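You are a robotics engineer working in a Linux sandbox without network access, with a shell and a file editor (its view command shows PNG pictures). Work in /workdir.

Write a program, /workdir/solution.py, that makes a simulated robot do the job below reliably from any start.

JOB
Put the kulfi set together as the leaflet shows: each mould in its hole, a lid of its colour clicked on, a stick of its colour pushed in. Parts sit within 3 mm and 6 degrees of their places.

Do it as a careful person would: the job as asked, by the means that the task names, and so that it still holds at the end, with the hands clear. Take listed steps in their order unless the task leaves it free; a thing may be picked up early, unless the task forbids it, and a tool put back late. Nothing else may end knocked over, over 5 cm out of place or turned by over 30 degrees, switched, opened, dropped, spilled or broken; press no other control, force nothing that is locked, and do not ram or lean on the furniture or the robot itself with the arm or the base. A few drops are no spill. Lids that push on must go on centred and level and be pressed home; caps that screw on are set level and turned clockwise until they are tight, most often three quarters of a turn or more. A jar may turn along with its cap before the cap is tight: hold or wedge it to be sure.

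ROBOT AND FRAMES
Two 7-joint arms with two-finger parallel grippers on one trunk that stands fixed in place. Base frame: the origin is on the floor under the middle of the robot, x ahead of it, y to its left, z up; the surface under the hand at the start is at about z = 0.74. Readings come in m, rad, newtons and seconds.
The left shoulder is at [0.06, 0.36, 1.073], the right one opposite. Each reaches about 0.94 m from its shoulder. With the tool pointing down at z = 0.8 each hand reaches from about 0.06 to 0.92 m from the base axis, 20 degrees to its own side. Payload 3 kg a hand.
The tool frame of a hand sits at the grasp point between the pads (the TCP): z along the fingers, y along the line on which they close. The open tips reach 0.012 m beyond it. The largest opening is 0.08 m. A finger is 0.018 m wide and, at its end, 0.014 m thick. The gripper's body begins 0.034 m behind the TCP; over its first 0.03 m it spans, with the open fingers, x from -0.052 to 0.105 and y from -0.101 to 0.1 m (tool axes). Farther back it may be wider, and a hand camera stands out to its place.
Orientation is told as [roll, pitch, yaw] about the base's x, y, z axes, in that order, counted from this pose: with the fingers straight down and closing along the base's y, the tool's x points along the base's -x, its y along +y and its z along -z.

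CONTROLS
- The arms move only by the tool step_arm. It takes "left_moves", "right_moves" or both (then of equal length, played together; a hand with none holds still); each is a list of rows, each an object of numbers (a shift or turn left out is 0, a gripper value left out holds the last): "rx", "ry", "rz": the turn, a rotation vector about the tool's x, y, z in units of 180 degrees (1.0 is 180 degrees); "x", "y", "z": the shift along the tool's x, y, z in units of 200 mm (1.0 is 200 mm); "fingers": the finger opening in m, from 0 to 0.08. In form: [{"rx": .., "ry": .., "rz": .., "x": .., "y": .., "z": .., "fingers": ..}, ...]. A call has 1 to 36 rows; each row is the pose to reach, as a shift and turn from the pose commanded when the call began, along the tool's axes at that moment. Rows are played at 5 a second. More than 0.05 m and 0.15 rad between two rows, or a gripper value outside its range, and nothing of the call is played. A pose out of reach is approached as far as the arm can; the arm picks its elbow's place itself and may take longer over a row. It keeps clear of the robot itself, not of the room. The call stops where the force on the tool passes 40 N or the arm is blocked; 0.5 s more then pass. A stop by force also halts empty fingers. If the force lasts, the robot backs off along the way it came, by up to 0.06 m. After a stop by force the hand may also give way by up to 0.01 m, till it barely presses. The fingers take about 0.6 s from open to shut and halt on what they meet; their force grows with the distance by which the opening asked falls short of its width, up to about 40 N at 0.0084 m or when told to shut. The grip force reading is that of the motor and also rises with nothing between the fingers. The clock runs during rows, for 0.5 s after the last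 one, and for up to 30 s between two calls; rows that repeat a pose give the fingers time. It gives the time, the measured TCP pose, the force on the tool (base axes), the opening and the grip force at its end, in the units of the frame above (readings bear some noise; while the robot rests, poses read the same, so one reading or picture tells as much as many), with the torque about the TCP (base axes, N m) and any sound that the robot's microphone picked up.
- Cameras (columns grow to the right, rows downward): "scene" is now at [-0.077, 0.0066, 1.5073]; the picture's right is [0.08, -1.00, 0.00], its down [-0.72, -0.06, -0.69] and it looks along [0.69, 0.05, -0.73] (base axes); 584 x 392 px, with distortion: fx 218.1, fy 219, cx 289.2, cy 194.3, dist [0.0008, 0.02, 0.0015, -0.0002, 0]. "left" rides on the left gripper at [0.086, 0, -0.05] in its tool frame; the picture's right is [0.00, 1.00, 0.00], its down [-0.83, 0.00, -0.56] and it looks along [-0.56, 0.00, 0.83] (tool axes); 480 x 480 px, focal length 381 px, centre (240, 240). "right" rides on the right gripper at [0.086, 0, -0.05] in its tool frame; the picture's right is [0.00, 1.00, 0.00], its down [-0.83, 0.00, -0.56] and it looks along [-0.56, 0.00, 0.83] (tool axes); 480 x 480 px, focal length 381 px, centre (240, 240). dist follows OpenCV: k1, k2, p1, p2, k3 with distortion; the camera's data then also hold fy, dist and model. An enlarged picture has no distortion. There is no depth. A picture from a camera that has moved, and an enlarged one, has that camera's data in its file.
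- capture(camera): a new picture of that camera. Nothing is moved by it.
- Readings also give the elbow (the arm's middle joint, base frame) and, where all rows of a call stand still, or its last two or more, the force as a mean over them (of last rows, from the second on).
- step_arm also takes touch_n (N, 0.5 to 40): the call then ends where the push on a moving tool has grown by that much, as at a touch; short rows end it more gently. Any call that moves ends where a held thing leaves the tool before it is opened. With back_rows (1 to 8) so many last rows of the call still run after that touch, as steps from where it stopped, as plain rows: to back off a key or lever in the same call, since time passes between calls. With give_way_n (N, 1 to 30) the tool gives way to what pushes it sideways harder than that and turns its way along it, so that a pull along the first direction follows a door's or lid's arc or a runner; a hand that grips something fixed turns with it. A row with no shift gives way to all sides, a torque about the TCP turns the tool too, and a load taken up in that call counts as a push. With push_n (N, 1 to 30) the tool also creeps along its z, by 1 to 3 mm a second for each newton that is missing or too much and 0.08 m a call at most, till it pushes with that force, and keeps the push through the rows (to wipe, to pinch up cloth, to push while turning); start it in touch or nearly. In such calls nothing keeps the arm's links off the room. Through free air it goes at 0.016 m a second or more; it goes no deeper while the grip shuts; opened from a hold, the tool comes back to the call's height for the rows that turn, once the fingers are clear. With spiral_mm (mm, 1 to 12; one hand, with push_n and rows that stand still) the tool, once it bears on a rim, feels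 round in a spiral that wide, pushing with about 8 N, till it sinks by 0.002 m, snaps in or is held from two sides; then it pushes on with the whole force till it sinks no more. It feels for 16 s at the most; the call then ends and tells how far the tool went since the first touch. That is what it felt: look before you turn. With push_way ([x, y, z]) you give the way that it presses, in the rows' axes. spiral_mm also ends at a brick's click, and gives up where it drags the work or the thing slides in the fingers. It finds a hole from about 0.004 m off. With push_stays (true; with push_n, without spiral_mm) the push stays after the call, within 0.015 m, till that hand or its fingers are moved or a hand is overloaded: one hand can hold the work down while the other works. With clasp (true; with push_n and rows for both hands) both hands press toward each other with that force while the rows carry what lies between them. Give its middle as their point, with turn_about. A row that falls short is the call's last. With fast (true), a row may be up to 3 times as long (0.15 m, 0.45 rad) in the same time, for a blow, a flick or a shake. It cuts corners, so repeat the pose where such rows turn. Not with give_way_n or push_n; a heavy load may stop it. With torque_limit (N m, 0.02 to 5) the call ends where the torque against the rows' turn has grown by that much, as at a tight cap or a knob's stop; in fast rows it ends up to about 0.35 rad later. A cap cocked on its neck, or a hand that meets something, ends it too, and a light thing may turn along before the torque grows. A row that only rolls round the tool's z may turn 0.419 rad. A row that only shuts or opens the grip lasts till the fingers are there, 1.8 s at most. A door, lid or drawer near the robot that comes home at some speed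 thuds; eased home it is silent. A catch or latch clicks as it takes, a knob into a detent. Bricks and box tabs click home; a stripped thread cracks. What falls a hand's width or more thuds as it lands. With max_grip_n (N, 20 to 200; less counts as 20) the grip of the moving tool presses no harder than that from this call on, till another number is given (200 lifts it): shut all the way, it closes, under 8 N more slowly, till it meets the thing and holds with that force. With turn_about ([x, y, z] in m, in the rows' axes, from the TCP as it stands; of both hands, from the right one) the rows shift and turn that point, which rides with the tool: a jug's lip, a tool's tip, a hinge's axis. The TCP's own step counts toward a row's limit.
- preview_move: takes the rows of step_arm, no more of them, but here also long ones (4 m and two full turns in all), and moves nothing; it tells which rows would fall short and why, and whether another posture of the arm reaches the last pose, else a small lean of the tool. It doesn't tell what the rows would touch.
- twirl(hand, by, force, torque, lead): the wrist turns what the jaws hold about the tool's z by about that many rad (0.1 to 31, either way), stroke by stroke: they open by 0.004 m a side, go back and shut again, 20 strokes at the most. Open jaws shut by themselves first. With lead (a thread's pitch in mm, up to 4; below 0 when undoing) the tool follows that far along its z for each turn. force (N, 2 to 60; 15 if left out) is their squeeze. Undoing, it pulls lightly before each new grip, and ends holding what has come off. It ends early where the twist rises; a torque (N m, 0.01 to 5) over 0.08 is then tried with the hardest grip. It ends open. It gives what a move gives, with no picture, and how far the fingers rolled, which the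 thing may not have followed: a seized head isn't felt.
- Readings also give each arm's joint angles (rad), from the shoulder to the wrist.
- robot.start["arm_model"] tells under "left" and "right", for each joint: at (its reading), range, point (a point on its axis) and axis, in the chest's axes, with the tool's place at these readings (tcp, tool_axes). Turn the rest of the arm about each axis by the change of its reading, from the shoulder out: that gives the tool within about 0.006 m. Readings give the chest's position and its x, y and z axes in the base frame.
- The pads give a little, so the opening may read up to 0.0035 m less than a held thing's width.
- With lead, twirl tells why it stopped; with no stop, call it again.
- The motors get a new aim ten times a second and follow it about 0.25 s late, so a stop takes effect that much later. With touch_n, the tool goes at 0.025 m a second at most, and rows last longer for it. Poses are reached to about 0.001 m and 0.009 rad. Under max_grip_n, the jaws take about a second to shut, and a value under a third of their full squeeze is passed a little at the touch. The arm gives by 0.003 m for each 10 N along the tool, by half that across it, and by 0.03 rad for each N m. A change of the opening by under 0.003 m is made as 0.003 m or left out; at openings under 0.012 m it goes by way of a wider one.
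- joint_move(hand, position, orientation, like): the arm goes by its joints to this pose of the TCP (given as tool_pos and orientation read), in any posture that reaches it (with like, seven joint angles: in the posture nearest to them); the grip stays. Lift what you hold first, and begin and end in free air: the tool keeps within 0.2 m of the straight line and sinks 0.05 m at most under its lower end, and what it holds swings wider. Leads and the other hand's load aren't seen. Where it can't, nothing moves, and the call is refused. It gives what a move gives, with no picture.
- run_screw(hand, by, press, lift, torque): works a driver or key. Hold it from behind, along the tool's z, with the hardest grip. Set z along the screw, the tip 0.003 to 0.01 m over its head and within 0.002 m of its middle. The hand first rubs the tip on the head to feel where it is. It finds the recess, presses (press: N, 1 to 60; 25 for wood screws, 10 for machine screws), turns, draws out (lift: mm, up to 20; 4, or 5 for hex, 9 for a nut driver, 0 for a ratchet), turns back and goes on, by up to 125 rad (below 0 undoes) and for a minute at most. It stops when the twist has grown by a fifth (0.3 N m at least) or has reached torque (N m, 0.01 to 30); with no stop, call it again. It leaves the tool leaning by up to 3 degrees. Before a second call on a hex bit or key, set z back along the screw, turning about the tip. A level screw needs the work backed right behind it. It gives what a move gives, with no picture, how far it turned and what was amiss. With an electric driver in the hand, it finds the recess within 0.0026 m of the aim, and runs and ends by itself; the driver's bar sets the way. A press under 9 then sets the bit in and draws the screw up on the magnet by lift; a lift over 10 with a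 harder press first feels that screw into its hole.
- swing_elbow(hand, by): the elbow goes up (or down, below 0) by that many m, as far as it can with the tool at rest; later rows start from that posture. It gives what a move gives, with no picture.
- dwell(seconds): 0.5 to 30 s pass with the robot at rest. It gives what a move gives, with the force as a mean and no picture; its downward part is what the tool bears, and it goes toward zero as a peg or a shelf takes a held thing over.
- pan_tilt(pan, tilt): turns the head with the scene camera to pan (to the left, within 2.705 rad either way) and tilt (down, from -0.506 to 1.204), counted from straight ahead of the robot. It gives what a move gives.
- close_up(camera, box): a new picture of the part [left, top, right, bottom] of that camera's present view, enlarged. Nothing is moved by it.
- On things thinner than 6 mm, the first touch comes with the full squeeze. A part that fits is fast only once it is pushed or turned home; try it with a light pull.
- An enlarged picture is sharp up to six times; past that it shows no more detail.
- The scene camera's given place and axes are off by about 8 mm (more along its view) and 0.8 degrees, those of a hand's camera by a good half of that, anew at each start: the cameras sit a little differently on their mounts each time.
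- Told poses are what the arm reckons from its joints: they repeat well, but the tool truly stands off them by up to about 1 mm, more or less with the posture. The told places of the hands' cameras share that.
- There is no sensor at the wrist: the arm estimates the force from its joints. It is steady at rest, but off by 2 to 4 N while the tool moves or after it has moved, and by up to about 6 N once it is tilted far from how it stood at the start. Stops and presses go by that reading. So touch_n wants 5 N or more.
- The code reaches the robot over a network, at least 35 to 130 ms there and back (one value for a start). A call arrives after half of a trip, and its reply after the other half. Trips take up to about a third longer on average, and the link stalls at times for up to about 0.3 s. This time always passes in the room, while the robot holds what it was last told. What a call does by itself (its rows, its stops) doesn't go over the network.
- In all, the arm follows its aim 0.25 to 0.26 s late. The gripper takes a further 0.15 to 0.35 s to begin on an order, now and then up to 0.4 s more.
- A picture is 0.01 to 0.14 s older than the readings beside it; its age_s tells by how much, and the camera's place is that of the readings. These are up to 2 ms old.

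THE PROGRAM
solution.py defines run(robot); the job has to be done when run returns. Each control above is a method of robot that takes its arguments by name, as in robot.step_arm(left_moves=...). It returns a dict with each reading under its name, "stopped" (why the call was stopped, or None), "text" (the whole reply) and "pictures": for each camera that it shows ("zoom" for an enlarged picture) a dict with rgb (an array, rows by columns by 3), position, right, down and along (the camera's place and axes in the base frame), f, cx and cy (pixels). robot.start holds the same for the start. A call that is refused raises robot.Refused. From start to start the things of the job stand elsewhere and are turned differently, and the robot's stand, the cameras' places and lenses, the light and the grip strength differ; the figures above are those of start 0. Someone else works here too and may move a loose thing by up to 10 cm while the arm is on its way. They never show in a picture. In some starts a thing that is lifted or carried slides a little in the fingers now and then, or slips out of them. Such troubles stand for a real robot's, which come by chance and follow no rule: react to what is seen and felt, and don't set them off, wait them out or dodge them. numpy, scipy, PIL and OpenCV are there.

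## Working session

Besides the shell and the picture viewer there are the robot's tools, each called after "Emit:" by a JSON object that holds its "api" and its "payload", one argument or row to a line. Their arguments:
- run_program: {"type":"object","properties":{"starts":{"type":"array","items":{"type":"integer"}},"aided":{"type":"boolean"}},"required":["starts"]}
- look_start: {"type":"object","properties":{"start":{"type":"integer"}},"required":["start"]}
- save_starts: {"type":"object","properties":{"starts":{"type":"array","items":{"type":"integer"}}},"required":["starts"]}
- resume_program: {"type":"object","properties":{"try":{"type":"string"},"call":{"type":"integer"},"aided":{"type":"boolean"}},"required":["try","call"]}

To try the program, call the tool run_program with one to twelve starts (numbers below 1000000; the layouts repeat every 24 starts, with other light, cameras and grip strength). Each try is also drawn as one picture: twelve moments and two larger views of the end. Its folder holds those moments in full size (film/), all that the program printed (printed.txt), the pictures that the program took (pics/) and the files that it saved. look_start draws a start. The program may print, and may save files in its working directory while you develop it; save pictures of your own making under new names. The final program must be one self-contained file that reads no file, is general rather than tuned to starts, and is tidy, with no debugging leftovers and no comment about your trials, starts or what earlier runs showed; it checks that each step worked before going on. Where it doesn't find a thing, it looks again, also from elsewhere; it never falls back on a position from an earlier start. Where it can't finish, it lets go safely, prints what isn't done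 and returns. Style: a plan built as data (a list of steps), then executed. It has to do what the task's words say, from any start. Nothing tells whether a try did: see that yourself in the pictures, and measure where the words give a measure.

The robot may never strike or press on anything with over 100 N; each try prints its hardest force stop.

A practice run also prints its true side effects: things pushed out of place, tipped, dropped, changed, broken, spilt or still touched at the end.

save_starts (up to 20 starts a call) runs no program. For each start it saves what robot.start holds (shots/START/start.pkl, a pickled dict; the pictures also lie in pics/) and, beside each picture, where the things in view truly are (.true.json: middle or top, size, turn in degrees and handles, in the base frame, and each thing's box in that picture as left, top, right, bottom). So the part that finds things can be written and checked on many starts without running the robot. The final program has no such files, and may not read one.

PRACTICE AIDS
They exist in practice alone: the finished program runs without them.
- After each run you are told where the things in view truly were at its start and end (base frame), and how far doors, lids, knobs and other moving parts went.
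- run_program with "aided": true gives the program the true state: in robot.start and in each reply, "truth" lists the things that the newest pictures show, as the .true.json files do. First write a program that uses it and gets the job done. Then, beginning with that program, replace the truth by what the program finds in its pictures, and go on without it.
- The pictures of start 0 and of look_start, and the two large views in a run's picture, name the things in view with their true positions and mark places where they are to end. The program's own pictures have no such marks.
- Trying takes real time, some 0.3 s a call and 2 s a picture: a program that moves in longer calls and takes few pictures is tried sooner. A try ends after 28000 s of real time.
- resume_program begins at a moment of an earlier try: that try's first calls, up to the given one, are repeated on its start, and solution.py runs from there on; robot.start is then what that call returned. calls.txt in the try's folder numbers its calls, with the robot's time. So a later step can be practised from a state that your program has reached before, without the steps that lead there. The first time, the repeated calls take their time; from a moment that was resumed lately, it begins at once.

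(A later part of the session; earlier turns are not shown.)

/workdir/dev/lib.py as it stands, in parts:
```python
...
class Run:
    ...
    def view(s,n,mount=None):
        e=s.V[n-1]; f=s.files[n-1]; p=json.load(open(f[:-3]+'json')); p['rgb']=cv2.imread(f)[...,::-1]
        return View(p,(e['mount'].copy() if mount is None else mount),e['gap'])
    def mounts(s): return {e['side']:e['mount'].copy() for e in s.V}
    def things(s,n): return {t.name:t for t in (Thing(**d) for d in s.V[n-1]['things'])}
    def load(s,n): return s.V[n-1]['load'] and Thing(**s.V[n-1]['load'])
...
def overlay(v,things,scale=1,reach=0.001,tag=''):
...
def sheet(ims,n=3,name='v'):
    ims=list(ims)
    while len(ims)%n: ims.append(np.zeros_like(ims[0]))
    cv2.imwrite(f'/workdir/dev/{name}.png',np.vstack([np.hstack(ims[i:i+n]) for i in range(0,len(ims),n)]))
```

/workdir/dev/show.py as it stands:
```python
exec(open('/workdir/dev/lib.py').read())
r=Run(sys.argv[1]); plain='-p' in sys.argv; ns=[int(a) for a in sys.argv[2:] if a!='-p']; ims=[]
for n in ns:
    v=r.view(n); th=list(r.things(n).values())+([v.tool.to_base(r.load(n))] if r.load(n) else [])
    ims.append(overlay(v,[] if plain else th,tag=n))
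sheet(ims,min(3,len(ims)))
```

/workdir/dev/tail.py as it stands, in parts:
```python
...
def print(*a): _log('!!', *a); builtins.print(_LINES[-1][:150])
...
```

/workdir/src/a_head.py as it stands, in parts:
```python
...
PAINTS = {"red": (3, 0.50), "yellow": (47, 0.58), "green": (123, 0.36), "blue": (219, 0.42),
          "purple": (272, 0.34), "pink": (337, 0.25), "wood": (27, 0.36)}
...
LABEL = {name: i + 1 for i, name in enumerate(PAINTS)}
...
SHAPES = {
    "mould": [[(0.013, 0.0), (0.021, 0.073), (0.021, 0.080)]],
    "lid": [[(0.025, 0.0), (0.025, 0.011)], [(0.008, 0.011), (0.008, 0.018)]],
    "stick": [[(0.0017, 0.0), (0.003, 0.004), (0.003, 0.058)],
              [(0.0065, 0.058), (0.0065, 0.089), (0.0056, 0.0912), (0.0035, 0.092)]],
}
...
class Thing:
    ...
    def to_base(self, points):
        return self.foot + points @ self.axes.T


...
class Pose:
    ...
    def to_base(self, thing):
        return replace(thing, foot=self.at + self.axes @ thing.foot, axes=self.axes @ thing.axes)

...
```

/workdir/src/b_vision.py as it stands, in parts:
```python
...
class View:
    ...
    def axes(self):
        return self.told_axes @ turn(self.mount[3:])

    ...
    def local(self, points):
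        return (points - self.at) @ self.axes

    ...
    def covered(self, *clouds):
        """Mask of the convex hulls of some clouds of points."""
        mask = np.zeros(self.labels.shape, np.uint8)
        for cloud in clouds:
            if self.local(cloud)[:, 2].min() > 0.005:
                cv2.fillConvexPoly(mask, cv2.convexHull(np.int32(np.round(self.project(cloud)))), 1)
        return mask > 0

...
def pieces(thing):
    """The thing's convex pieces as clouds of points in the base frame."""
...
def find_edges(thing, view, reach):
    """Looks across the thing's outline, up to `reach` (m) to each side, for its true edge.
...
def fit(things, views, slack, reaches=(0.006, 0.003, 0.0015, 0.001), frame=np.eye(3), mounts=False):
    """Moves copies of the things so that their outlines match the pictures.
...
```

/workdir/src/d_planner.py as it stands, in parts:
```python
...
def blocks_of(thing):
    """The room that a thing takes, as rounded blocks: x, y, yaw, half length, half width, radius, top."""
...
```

```bash
cd /workdir; tail -22 runs/010_start5/log.txt | cut -c1-150; echo; sed -n 3,40p runs/010_start6/log.txt | cut -c1-200; echo; sed -n 3,8p runs/010_start4/log.txt | cut -c1-200; grep -h "load" runs/010_start*/log.txt | awk '$7>3' | cut -c1-140; python dev/show.py 010_start5 92 93 94 96 98 99
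```

```text
[378s p87]    stop touch 7.0 heard None z 0.8346 F [1.1, -1.3, 1.1] gap 0.049
[381s p87]    stop touch 26 heard snap z 0.8309 F [0.1, -2.4, 3.8] gap 0.049
[383s p87] PICK pink lid right cost 0.37 at [ 533.5 -212.9  740. ] lean 0 yaw 70 tilt -0 -> [665.6 -24.3 820. ] yaw 50 tilt -0
[386s p88]    sight pink lid sup 0.90 shift [ 0.3 -1.8  0. ] 
[390s p89]    sight pink lid sup 0.94 shift [0.7 0.7 0. ] 
[392s p90]    sight pink lid sup 0.71 shift [0.3 0.4 0. ] 
[396s p91]    load sup 0.87 moved 3.2 foot [ 2.2  0.  11.7] axis [-0.4  0.2] 
[399s p92]    load sup 0.89 moved 0.1 foot [ 2.1 -0.1 11.7] axis [-0.4  0. ] 
[399s p92]    seat: stand sup 0.56 err[-2.4 -0.3 -0. ] off [0.3 0.7 0. ]
[404s p93]    stop touch 7.0 heard None z 0.8387 F [0.3, -2.8, 0.7] gap 0.048
[405s p94]    load sup 0.88 moved 0.4 foot [ 2.5 -0.2 11.8] axis [-4.9  1.1] 
[405s p94]    seat: stand sup 0.56 err[-2.1 -0.2 -0. ] off [-0.1  0.8  0. ]
[410s p95]    stop touch 7.0 heard None z 0.8399 F [-0.2, -1.9, -0.6] gap 0.048
[412s p96]    load sup 0.90 moved 0.1 foot [ 2.5 -0.3 11.8] axis [-7.9  1.7] 
[412s p96]    seat: stand sup 0.52 err[-1.9  0.3 -0. ] off [0.2 0.9 0. ]
[416s p97]    stop touch 7.0 heard None z 0.8393 F [0.3, -1.2, -0.5] gap 0.048
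[417s p98]    load sup 0.88 moved 0.1 foot [ 2.5 -0.3 11.9] axis [-7.9  1.7] 
[417s p98]    seat: stand sup 0.56 err[-2.3 -0.2 -0. ] off [0.2 0.8 0. ]
[421s p99]    stop touch 7.0 heard None z 0.8395 F [1.1, -2.0, -0.4] gap 0.048
[421s p99] !! fit the pink lid: the pink lid does not go in
[421s p99] !! not done: fit the pink lid
[421s p99] !! END cpu 23 home 10

[83s p22] STAND [792.3 -49.8 740. ] -98 shift [-105.   45.    0.] twist 40 []
[98s p23]    sight white stand sup 0.95 shift [-1.5 -0.8  0. ] err[-1.3 -0.5  0. ]
[103s p24] !! draw the stand into reach: the white stand is not where it was
[103s p24] FIND AGAIN
[142s p34]    found [('white leaflet', 0.0)]
[142s p34] STAND [ 749.2 -131.7  740. ] -98 shift [-105.   75.    0.] twist 0 ['pink lid']
[142s p34] PICK pink lid right cost 1.10 at [ 634.3 -139.4  740. ] lean 0 yaw 170 tilt -5 -> [ 540. -220.  740.] yaw 60 tilt -5
[158s p35]    sight pink lid sup 0.87 shift [ 0.6 -0.3  0. ] 
[162s p36]    sight pink lid sup 0.54 shift [-0.7  0.   0. ] 
[165s p37] !! draw the stand into reach: the pink lid is not where it was
[165s p37] FIND AGAIN
[206s p47]    found [('white leaflet', 0.0)]
[206s p47] STAND [ 749.3 -131.7  740. ] -98 shift [-105.   75.    0.] twist 0 ['pink lid']
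[206s p47] PICK pink lid right cost 1.10 at [ 634.5 -139.5  740. ] lean 0 yaw 170 tilt -5 -> [ 540. -220.  740.] yaw 60 tilt -5
[220s p48]    sight pink lid sup 0.84 shift [ 0.6 -0.2  0. ] 
[225s p49]    sight pink lid sup 0.53 shift [-0.7  0.1  0. ] 
[227s p50] !! draw the stand into reach: the pink lid is not where it was
[227s p50] FIND AGAIN
[268s p60]    found [('white leaflet', 0.0)]
[268s p60] !! not done: draw the stand into reach
[268s p60] !! END cpu 38 home 0

[83s p22] STAND [705.6  49.3 740. ] -90 shift [-30. -30.   0.] twist -10 []
[98s p23]    sight white stand sup 0.94 shift [ 0.2 -0.5  0. ] err[ 0.8 -1.3 -0. ]
[102s p24]    sight white stand sup 0.87 shift [0.1 0.4 0. ] err[ 0.9 -0.9  0. ]
[110s p24]    stop touch 7.0 heard None z 0.7904 F [-0.5, -1.2, -0.8] gap 0.0331
[113s p25]    sight white stand sup 0.94 shift [-0.  -0.9  0. ] err[ 0.6 -1.3  0. ]
[113s p25] !! clear the lids away from the stand: found no way to move the blue lid aside
[134s p29]    load sup 0.66 moved 9.1 foot [-1.4 -2.2 74.9] axis [-2.5  1.5] err[-0.2 -0.5 -1.5]
[209s p47]    load sup 0.64 moved 4.3 foot [-4.   0.  72.8] axis [ 1.2 -0.3] err[ 0.5 -0.9 -1.1]
[260s p59]    load sup 0.68 moved 3.1 foot [-0.2 -0.9 74.5] axis [-2.5  0.4] err[ 0.3 -0.9 -2.9]
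[128s p29]    load sup 0.85 moved 4.0 foot [-3.3 -1.2 71.8] axis [2.6 1. ] err[ 1.1 -0.5  0.7]
[153s p35]    load sup 0.66 moved 3.5 foot [-0.9 -0.1 74.7] axis [-1.5  0.2] err[ 0.7 -1.  -2.7]
[178s p42]    load sup 0.68 moved 3.9 foot [-4.9  0.4 69.9] axis [ 4.9 -0.2] err[ 1.6 -0.7  2. ]
[199s p47]    load sup 0.77 moved 3.3 foot [ 5.  -0.1 75. ] axis [-6.6  0.3] err[ 1.3 -1.3 -2.4]
[250s p59]    load sup 0.75 moved 3.6 foot [-0.9 -0.2 76.6] axis [-2.5  0.3] err[ 1.5 -0.6 -4.2]
[253s p60]    load sup 0.60 moved 4.1 foot [-3.8 -0.6 73.9] axis [1.4 0.5] err[ 1.4 -1.6 -0.9]
[286s p66]    load sup 0.89 moved 3.3 foot [ 3.3  0.  13.3] axis [-10.   -0.1] err[-1.8 -0.5  1.4]
[396s p91]    load sup 0.87 moved 3.2 foot [ 2.2  0.  11.7] axis [-0.4  0.2] 
```

View /workdir/dev/v.png

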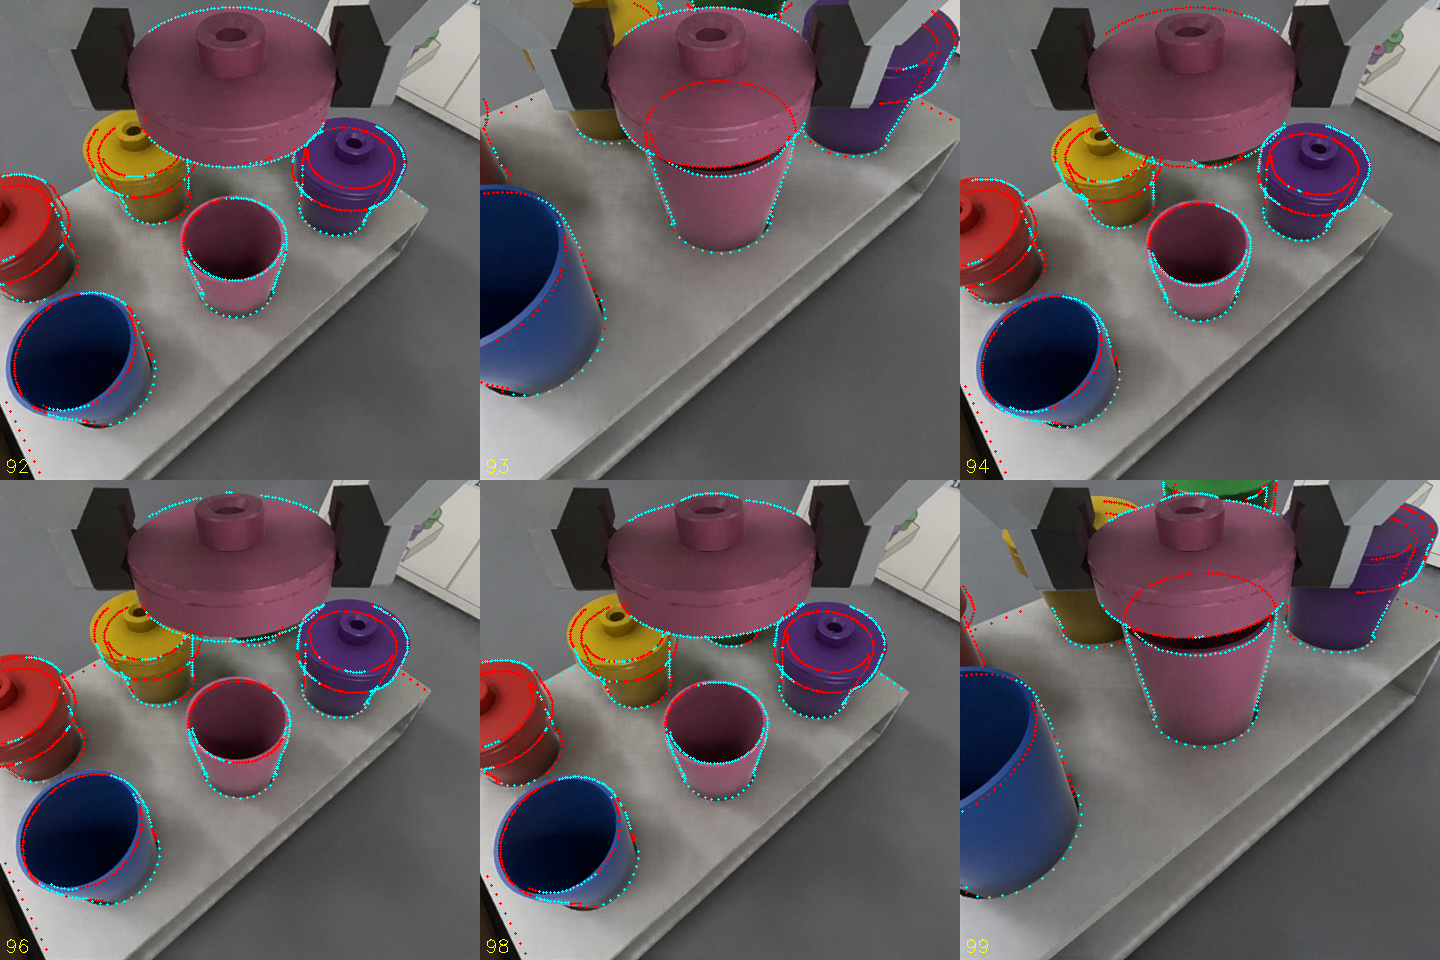

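```bash
cd /workdir && head -1 runs/010_start5/log.txt | cut -c60-200; grep -A11 "PICK.* lid" runs/010_start5/log.txt | grep -v "^--" | head -42 | cut -c1-130; for s in 1 2 3; do grep -A9 "PICK.* lid" runs/010_start$s/log.txt | grep "load\|touch 7" | awk 'NR%3!=1' | cut -c1-110| paste - - | awk '{print $3,$5,$7,$9,$10,$11,$12,$13,$14,$15,$16, $(NF-7),$(NF-6),$NF}'; done
```

```text
 'purple'] [[-0.9, -1.7, 2.4, -0.2, 7.4, -7.1], [-2.0, -0.8, -2.7, 14.8, 3.5, 7.3]]
[263s p61] PICK green lid right cost 0.54 at [ 608.1 -136.3  740. ] lean 0 yaw 120 tilt 10 -> [737.2  46.9 820. ] yaw 60 tilt 10
[273s p62]    sight green lid sup 0.46 shift [ 1.5 -1.5 -0. ] err[-0.4  0.2  0. ]
[278s p63]    sight green lid sup 0.67 shift [-1.   0.4  0. ] err[-1.5  0.6  0. ]
[280s p64]    sight green lid sup 0.72 shift [-0.2  0.8  0. ] err[-1.7  1.4  0. ]
[283s p65]    load sup 0.75 moved 1.4 foot [ 1.   1.  15.3] axis [-9.  -1.5] err[-2.5  1.7  0.1]
[286s p66]    load sup 0.89 moved 3.3 foot [ 3.3  0.  13.3] axis [-10.   -0.1] err[-1.8 -0.5  1.4]
[286s p66]    seat: stand sup 0.55 err[-0.5 -1.1 -0. ] off [-1.   1.4  0. ]
[292s p67]    stop touch 7.0 heard None z 0.8354 F [0.1, -2.2, 0.8] gap 0.0491
[295s p67]    stop touch 26 heard snap z 0.8341 F [0.0, -2.2, 2.5] gap 0.0491
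[297s p67] PICK yellow lid right cost 0.37 at [ 676.2 -270.3  740. ] lean 0 yaw 50 tilt -0 -> [665.4  44.9 820. ] yaw 50 tilt -0
[301s p68]    sight yellow lid sup 0.91 shift [-0.6 -1.1  0. ] err[-1.4  0.6  0. ]
[305s p69]    sight yellow lid sup 0.94 shift [0.8 0.3 0. ] err[-0.6  0.9  0. ]
[307s p70]    sight yellow lid sup 0.59 shift [0.1 1.  0. ] err[-0.5  1.9  0. ]
[311s p71]    load sup 0.91 moved 3.0 foot [ 1.9  0.1 10.9] axis [-0.5 -0.3] err[-2.2 -0.6  2.2]
[314s p72]    load sup 0.90 moved 0.1 foot [ 1.9 -0.  10.9] axis [-0.5 -0.3] err[-2.  -0.2  1.7]
[314s p72]    seat: stand sup 0.50 err[-1.7 -1.4 -0. ] off [-0.9  1.2  0. ]
[319s p73]    stop touch 7.0 heard None z 0.8357 F [0.8, -0.1, 1.8] gap 0.0481
[320s p74]    load sup 0.92 moved 0.5 foot [ 2.4 -0.2 11. ] axis [-10.4   1.8] err[-1.9 -0.   1.5]
[320s p74]    seat: stand sup 0.57 err[-3.8  0.6 -0. ] off [1.6 0.  0. ]
[325s p75]    stop touch 7.0 heard None z 0.8328 F [0.1, -2.6, 0.8] gap 0.0481
[329s p75]    stop touch 26 heard snap z 0.8314 F [-1.4, -2.5, 3.5] gap 0.048
[331s p75] PICK red lid right cost 0.37 at [ 716.6 -133.5  740. ] lean 0 yaw 70 tilt -0 -> [593.   46.1 820. ] yaw 50 tilt -0
[333s p76]    sight red lid sup 0.92 shift [-0. -2.  0.] err[-1.4 -0.5  0. ]
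[337s p77]    sight red lid sup 0.94 shift [0.  0.8 0. ] err[-1.4  0.3  0. ]
[339s p78]    sight red lid sup 0.73 shift [0.  0.7 0. ] err[-1.4  1.   0. ]
[343s p79]    load sup 0.90 moved 3.0 foot [ 1.2  0.1 12.6] axis [-0.3 -0.5] err[-1.8 -0.9  2.4]
[345s p80]    load sup 0.89 moved 0.1 foot [ 1.3  0.  12.6] axis [-0.5 -0.3] err[-2.5 -0.7  1.8]
[345s p80]    seat: stand sup 0.50 err[-1.8 -1.  -0. ] off [-1.1  2.3  0. ]
[349s p81]    stop touch 7.0 heard None z 0.8353 F [1.7, -0.9, 1.7] gap 0.049
[353s p81]    stop touch 26 heard snap z 0.8328 F [0.5, -3.7, 2.3] gap 0.049
[356s p81] PICK purple lid right cost 0.37 at [ 658.4 -462.7  740. ] lean 0 yaw 40 tilt -0 -> [735.4 -24.6 820. ] yaw 60 tilt -0
[360s p82]    sight purple lid sup 0.93 shift [-0.5 -0.6  0. ] 
[364s p83]    sight purple lid sup 0.94 shift [0.3 0.6 0. ] 
[366s p84]    sight purple lid sup 0.91 shift [ 0.4 -0.2  0. ] 
[369s p85]    load sup 0.88 moved 1.8 foot [ 0.7 -0.1 12.1] axis [0.1 0.2] 
[373s p86]    load sup 0.85 moved 0.1 foot [ 0.6 -0.  12.1] axis [0.1 0.2] 
[373s p86]    seat: stand sup 0.61 err[-1.5 -0.3 -0. ] off [-1.2 -0.   0. ]
[378s p87]    stop touch 7.0 heard None z 0.8346 F [1.1, -1.3, 1.1] gap 0.049
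[381s p87]    stop touch 26 heard snap z 0.8309 F [0.1, -2.4, 3.8] gap 0.049
[383s p87] PICK pink lid right cost 0.37 at [ 533.5 -212.9  740. ] lean 0 yaw 70 tilt -0 -> [665.6 -24.3 820. ] yaw 50 tilt -0
[386s p88]    sight pink lid sup 0.90 shift [ 0.3 -1.8  0. ] 
[390s p89]    sight pink lid sup 0.94 shift [0.7 0.7 0. ] 
load 0.85 0.6 [ 2.1 -0. 14. ] axis [-5.8 -0.3] z 0.8352 0.0488
load 0.78 1.4 [-9.3 -0.1 13.1] axis [28.3 0.1] err[-0.5 -2.3 z 0.8379 0.0481
load 0.71 0.7 [ 4.7 0.1 16.2] axis [-23.9 -0.6] err[ z 0.8420 0.0492
load 0.64 2.2 [ 1.5 -0.3 15.8] axis [-7.4 0.3] [392s foot [ 0.2]
load 0.91 0.4 [ 0.4 -0.1 12.9] axis [-0.6 -0.1] [419s foot [ -0.3]
load 0.83 0.6 [ 2.8 -0.1 14.5] axis [-10.5 -0. ] z 0.7546 0.0492
load 0.82 0.1 [ 2.9 0.3 13.8] axis [-10. -0.2] err[-0.3 z 0.8408 0.0485
load 0.92 0.9 [ 0.2 0.3 12.4] axis [ 0.6 -0.1] 12. ] 1.2]
load 0.90 1.4 [ 3.4 0.3 13.3] axis [-10.3 -0.2] err[ 15.6] axis 1.2]
load 0.89 0.8 [ 1. 0.4 13. ] axis [-0.7 -0.4] [ 1.1 -0.4]
load 0.77 0.9 [ 2. 0.3 12.8] axis [-8.8 -0.9] [504s foot [ 0.2]
stop 7.0 None 0.8339 F [-2.0, -1.4, 0.2] gap 0.048 [536s 0.3 foot 0.2]
stop 7.0 None 0.8356 F [0.5, -0.1, 3.2] gap 0.0479  z 0.8356 0.0479
load 0.77 0.3 [-0.5 0.2 13.7] axis [-0.5 0. ] err[-0.6 z 0.8347 0.0491
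load 0.83 0.4 [ 1.3 0.3 12.6] axis [-1.2 0.1] err[-1. z 0.8337 0.0485
load 0.92 1.0 [ 2.1 0.3 14.4] axis [-10. -0.1] err[-0.4 z 0.8370 0.0487
load 0.83 0.3 [ 0. 0.2 13.6] axis [-0.6 0.2] [400s z 0.8393 0.0489
load 0.87 0.3 [ 0.4 0.3 12.9] axis [-0.6 0. ] foot [ -0.1]
load 0.89 0.3 [-0.1 0.1 13.7] axis [-0.7 0.4] [455s p98] 0.0 foot 0.3]
load 0.83 0.1 [ 0. 0.1 13.6] axis [-0.8 0.3]  foot [ 0.3]
```

```bash
cd /workdir && cat > dev/t7.py <<'EOF'
exec(open('/workdir/dev/lib.py').read())
import re
def picks(r):
    out=[]; L=open(r.dir+'/log.txt').read().split('\n')
    for i,l in enumerate(L):
        m=re.match(r'\[\d+s p(\d+)\] PICK (\w+ \w+) (\w+)',l)
        if m and all('sight' in L[i+k] for k in(1,2,3)) and 'load' in L[i+4]: out.append((int(m[1])+1,m[2],m[3]))
    return out
def bias(t,v):
    P,n,o,ok=find_edges(t,v,0.001); return np.mean(o[ok]) if ok.sum()>20 else np.nan
if __name__=='__main__':
  for run in sys.argv[1:]:
    r=Run(run); M=r.mounts(); print(run,M['right']*1e3)
    for n,name,side in picks(r):
        if 'lid' not in name or side!='right': continue
        m=M[side].copy(); vs=[r.view(k,m) for k in(n,n+1,n+2)]; t=r.things(n+2)[name]
        free=[fit([t],[v],[.01,.01,.01,0,0,0])[0] for v in vs]
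        print('  ',name,'free z',np.array([f.foot[2]-.74 for f in free])*1e3,'dx',np.array([(f.foot-free[2].foot)@vs[0].tool.axes[:,0] for f in free])*1e3,'dy',np.array([(f.foot-free[2].foot)@vs[0].tool.axes[:,1] for f in free])*1e3,'d',np.array([v.local(t.middle)[2] for v in vs])*1e3,np.array([f.support for f in free]))
EOF
python dev/t7.py 010_start5 010_start2 010_start3
```

```text
010_start5 [-2.01 -0.78 -2.69 14.85  3.52  7.27]
   green lid free z [-0.52  1.18  1.48] dx [-0.26 -0.05  0.  ] dy [0.11 0.37 0.  ] d [194.17 119.2   96.78] [0.46 0.66 0.72]
   yellow lid free z [1.07 1.79 2.25] dx [-0.03 -0.06  0.  ] dy [ 0.05 -0.08  0.  ] d [193.24 123.18  96.45] [0.92 0.94 0.93]
   red lid free z [0.83 1.24 2.05] dx [-0.04 -0.35  0.  ] dy [-0.36 -0.1   0.  ] d [193.62 123.13  96.55] [0.92 0.94 0.93]
   purple lid free z [0.65 1.03 1.19] dx [ 0.   -0.14  0.  ] dy [-0.1  0.2  0. ] d [193.91 122.73  96.33] [0.93 0.94 0.92]
   pink lid free z [1.54 2.31 2.07] dx [ 0.05 -0.06  0.  ] dy [ 0.37 -0.03  0.  ] d [193.18 123.95  95.32] [0.89 0.94 0.93]
010_start2 [ -4.43  -0.42  -3.85  -3.03 -12.85  -1.74]
   green lid free z [-0.68  0.72  0.89] dx [-0.05  0.18  0.  ] dy [ 0.03 -0.16  0.  ] d [195.82 120.38  98.2 ] [0.92 0.94 0.93]
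   yellow lid free z [0.55 0.84 1.07] dx [0.43 0.28 0.  ] dy [-0.05 -0.11  0.  ] d [195.41 125.12  97.28] [0.9  0.94 0.9 ]
   red lid free z [-0.61  0.45  1.08] dx [ 0.23 -0.08  0.  ] dy [-0.13 -0.01  0.  ] d [198.55 122.29  97.83] [0.91 0.94 0.93]
   purple lid free z [-0.11  0.36  0.85] dx [0.46 0.15 0.  ] dy [-0.28 -0.02  0.  ] d [195.81 124.6   97.8 ] [0.9  0.94 0.91]
   pink lid free z [1.01 1.18 1.25] dx [0.84 0.47 0.  ] dy [-0.23 -0.26  0.  ] d [194.93 124.81  97.7 ] [0.89 0.94 0.94]
010_start3 [ 0.04 -2.39  5.31  1.6  -6.37  4.87]
   green lid free z [-0.69 -0.26  0.08] dx [0.51 0.26 0.  ] dy [-0.07 -0.01  0.  ] d [185.64 115.33  88.75] [0.93 0.92 0.91]
   yellow lid free z [-0.33 -0.23  0.52] dx [0.36 0.49 0.  ] dy [0.04 0.16 0.  ] d [185.49 114.7   89.16] [0.91 0.92 0.86]
   red lid free z [-1.18 -0.31 -0.37] dx [ 0.01 -0.03  0.  ] dy [ 0.17 -0.1   0.  ] d [186.33 112.3   88.52] [0.91 0.94 0.73]
   purple lid free z [-0.86  0.12  0.18] dx [0.39 0.57 0.  ] dy [-0.08  0.05  0.  ] d [186.49 115.5   88.37] [0.92 0.92 0.89]
   pink lid free z [0.02 0.17 0.47] dx [0.27 0.53 0.  ] dy [-0.11 -0.34  0.  ] d [186.15 115.22  88.09] [0.91 0.94 0.92]
   blue lid free z [-0.62  0.01  0.17] dx [-0.31  0.04  0.  ] dy [-0.09 -0.13  0.  ] d [185.35 114.76  89.27] [0.91 0.94 0.91]
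```

```bash
cd /workdir && cat > dev/multi.py <<'EOF'
exec(open('/workdir/dev/lib.py').read())
# usage: multi.py run:n[:name] ...
ims=[]
for a in sys.argv[1:]:
    run,n,*name=a.split(':'); r=Run(run); n=int(n); v=r.view(n); T=r.things(n)
    if not name: th=[]
    elif name[0]=='load': th=fit([v.tool.to_base(r.load(n))],[v],[0.004, 0.002, 0.004, 0.03, 0.15, 0], frame=v.tool.axes)
    elif name[0]=='all': th=list(T.values())
    else: th=fit([T[name[0].replace('_',' ')]],[v],resting)
    ims.append(overlay(v,th,tag=a+(' %.2f'%th[0].support if len(th)==1 else '')))
sheet(ims,min(3,len(ims)))
EOF
python dev/multi.py 010_start1:92:white_stand 010_start2:130:white_stand 010_start3:100:white_stand 010_start6:37:pink_lid 010_start5:62:green_lid 010_start5:70:yellow_lid
```

```text
(no output)
```

View /workdir/dev/v.png

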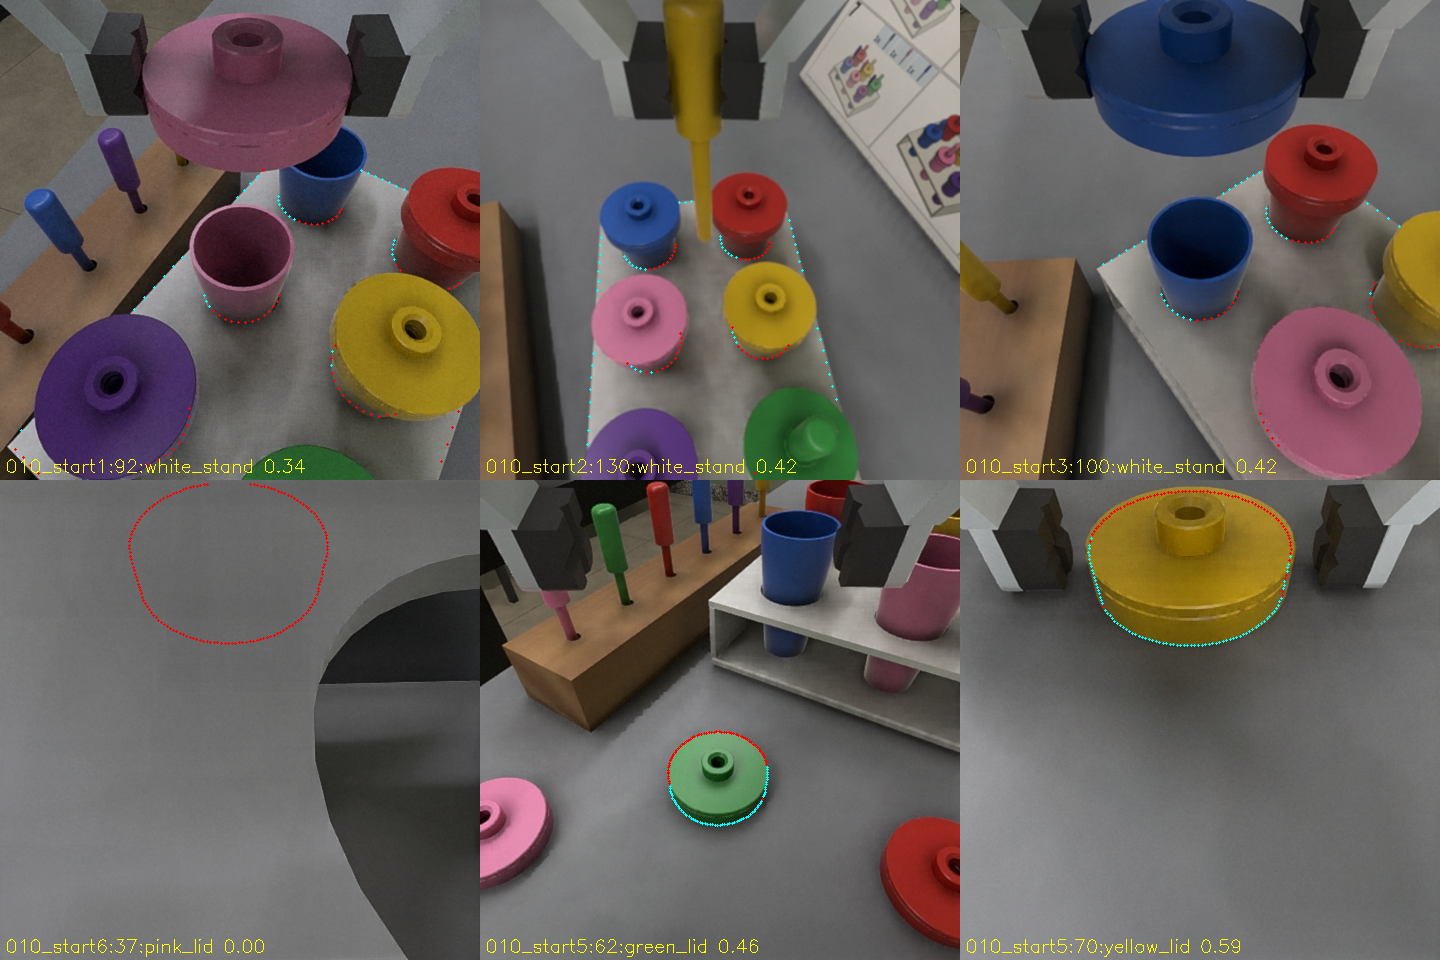

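```bash
cd /workdir && cat > dev/t8.py <<'EOF'
exec(open('/workdir/dev/lib.py').read())
from collections import defaultdict
S=defaultdict(list); G=[]
for run in sorted(glob.glob('runs/010*')):
    r=Run(os.path.basename(run))
    for n in range(23,len(r.V)+1,2):
        v=r.view(n); hsv=cv2.cvtColor(cv2.GaussianBlur(v.rgb,(0,0),.7),cv2.COLOR_RGB2HSV)
        T=list(r.things(n).values())+([v.tool.to_base(r.load(n))] if r.load(n) else [])
        C=[v.covered(*pieces(t)) for t in T]; cnt=np.sum(C,0)
        for t,c in zip(T,C):
            if t.kind in SHAPES:
                m=cv2.erode(np.uint8(c&(cnt==1)&~v.blind),np.ones((9,9)))>0
                if m.sum()>800 and np.mean(v.labels[m]==LABEL[t.colour])>.3: S[t.name].append(np.r_[np.percentile(hsv[m][:,1],[3,15,50]),np.percentile((hsv[m][:,0]-PAINTS[t.colour][0]+180)%360-180,[3,97])])
            if t.kind=='stand':
                m=cv2.erode(np.uint8(c&(cnt==1)&~v.blind),np.ones((9,9)))>0
                if m.sum()>800: G.append(np.percentile(hsv[m][:,1],[50,90,98]))
for k in sorted(S): a=np.array(S[k]); print(k,len(a),'p10 of views',np.percentile(a[:,:3],10,axis=0),'median',np.median(a,0))
print('stand',np.median(G,0),np.percentile(G,90,axis=0))
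EOF
python dev/t8.py; cat > dev/t9.py <<'EOF'
exec(open('/workdir/dev/lib.py').read())
r=Run('010_start4'); T=r.things(30)
for t in T.values():
    if t.kind in('lid','stand','leaflet','rack'): print(t.name,t.foot*1e3,np.degrees(t.yaw).round())
print(np.array(blocks_of(T['white leaflet']))[[0,4,8,15]]*1e3)
EOF
python dev/t9.py; python dev/multi.py 010_start4:25 010_start4:27 010_start4:32
```

```text
blue lid 33 p10 of views [0.54 0.58 0.67] median [ 0.63  0.68  0.7  -0.44  2.21]
blue mould 38 p10 of views [0.22 0.37 0.49] median [ 0.38  0.59  0.87 -0.85  6.84]
green lid 30 p10 of views [0.33 0.41 0.47] median [ 0.45  0.53  0.56 -0.78  3.19]
green mould 24 p10 of views [0.21 0.37 0.53] median [ 0.33  0.47  0.6  -2.96  3.87]
green stick 2 p10 of views [0.38 0.54 0.58] median [ 0.42  0.55  0.58 -2.16  0.65]
pink lid 25 p10 of views [0.33 0.38 0.41] median [0.41 0.43 0.44 0.17 4.2 ]
pink mould 29 p10 of views [0.27 0.34 0.42] median [0.38 0.42 0.45 0.26 4.14]
pink stick 2 p10 of views [0.36 0.42 0.44] median [ 0.36  0.43  0.44 -2.92 11.14]
purple lid 21 p10 of views [0.34 0.42 0.52] median [ 0.45  0.49  0.56 -3.43  0.02]
purple mould 39 p10 of views [0.23 0.38 0.51] median [ 0.31  0.46  0.71 -7.54  0.82]
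purple stick 1 p10 of views [0.44 0.46 0.5 ] median [ 0.44  0.46  0.5  -4.31  4.51]
red lid 31 p10 of views [0.38 0.46 0.59] median [ 0.61  0.68  0.75 -1.98  0.75]
red mould 45 p10 of views [0.3  0.51 0.67] median [ 0.48  0.64  0.87 -3.14  0.57]
red stick 1 p10 of views [0.58 0.7  0.75] median [ 0.58  0.7   0.75 -1.81  2.6 ]
yellow lid 36 p10 of views [0.45 0.53 0.67] median [ 0.67  0.75  0.8  -3.48 -0.38]
yellow mould 43 p10 of views [0.42 0.58 0.79] median [ 0.55  0.73  0.96 -5.64 -1.  ]
yellow stick 4 p10 of views [0.63 0.75 0.82] median [ 0.69  0.78  0.83 -3.14 -0.86]
stand [0.07 0.09 0.11] [0.09 0.14 0.17]
white stand [676.62  18.72 740.  ] -100.0
wood rack [540.  28. 740.] 70.0
white leaflet [ 909.38 -175.68  783.  ] -87.0
red lid [ 737.68 -139.36  740.  ] -0.0
yellow lid [ 538.71 -293.67  740.  ] 0.0
green lid [ 519.95 -184.96  740.  ] 0.0
blue lid [819.95  94.96 740.  ] 0.0
purple lid [ 779.53 -284.43  740.  ] 0.0
pink lid [ 673.38 -252.99  740.  ] -0.0
[[  928.27   -39.69 -1525.67   220.      50.       0.     757.56]
 [  969.47   -37.83 -1525.67   220.      50.       0.     829.01]
 [ 1010.68   -35.97 -1525.67   220.      50.       0.     900.45]
 [ 1082.8    -32.71 -1525.67   220.      50.       0.    1025.49]]
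```

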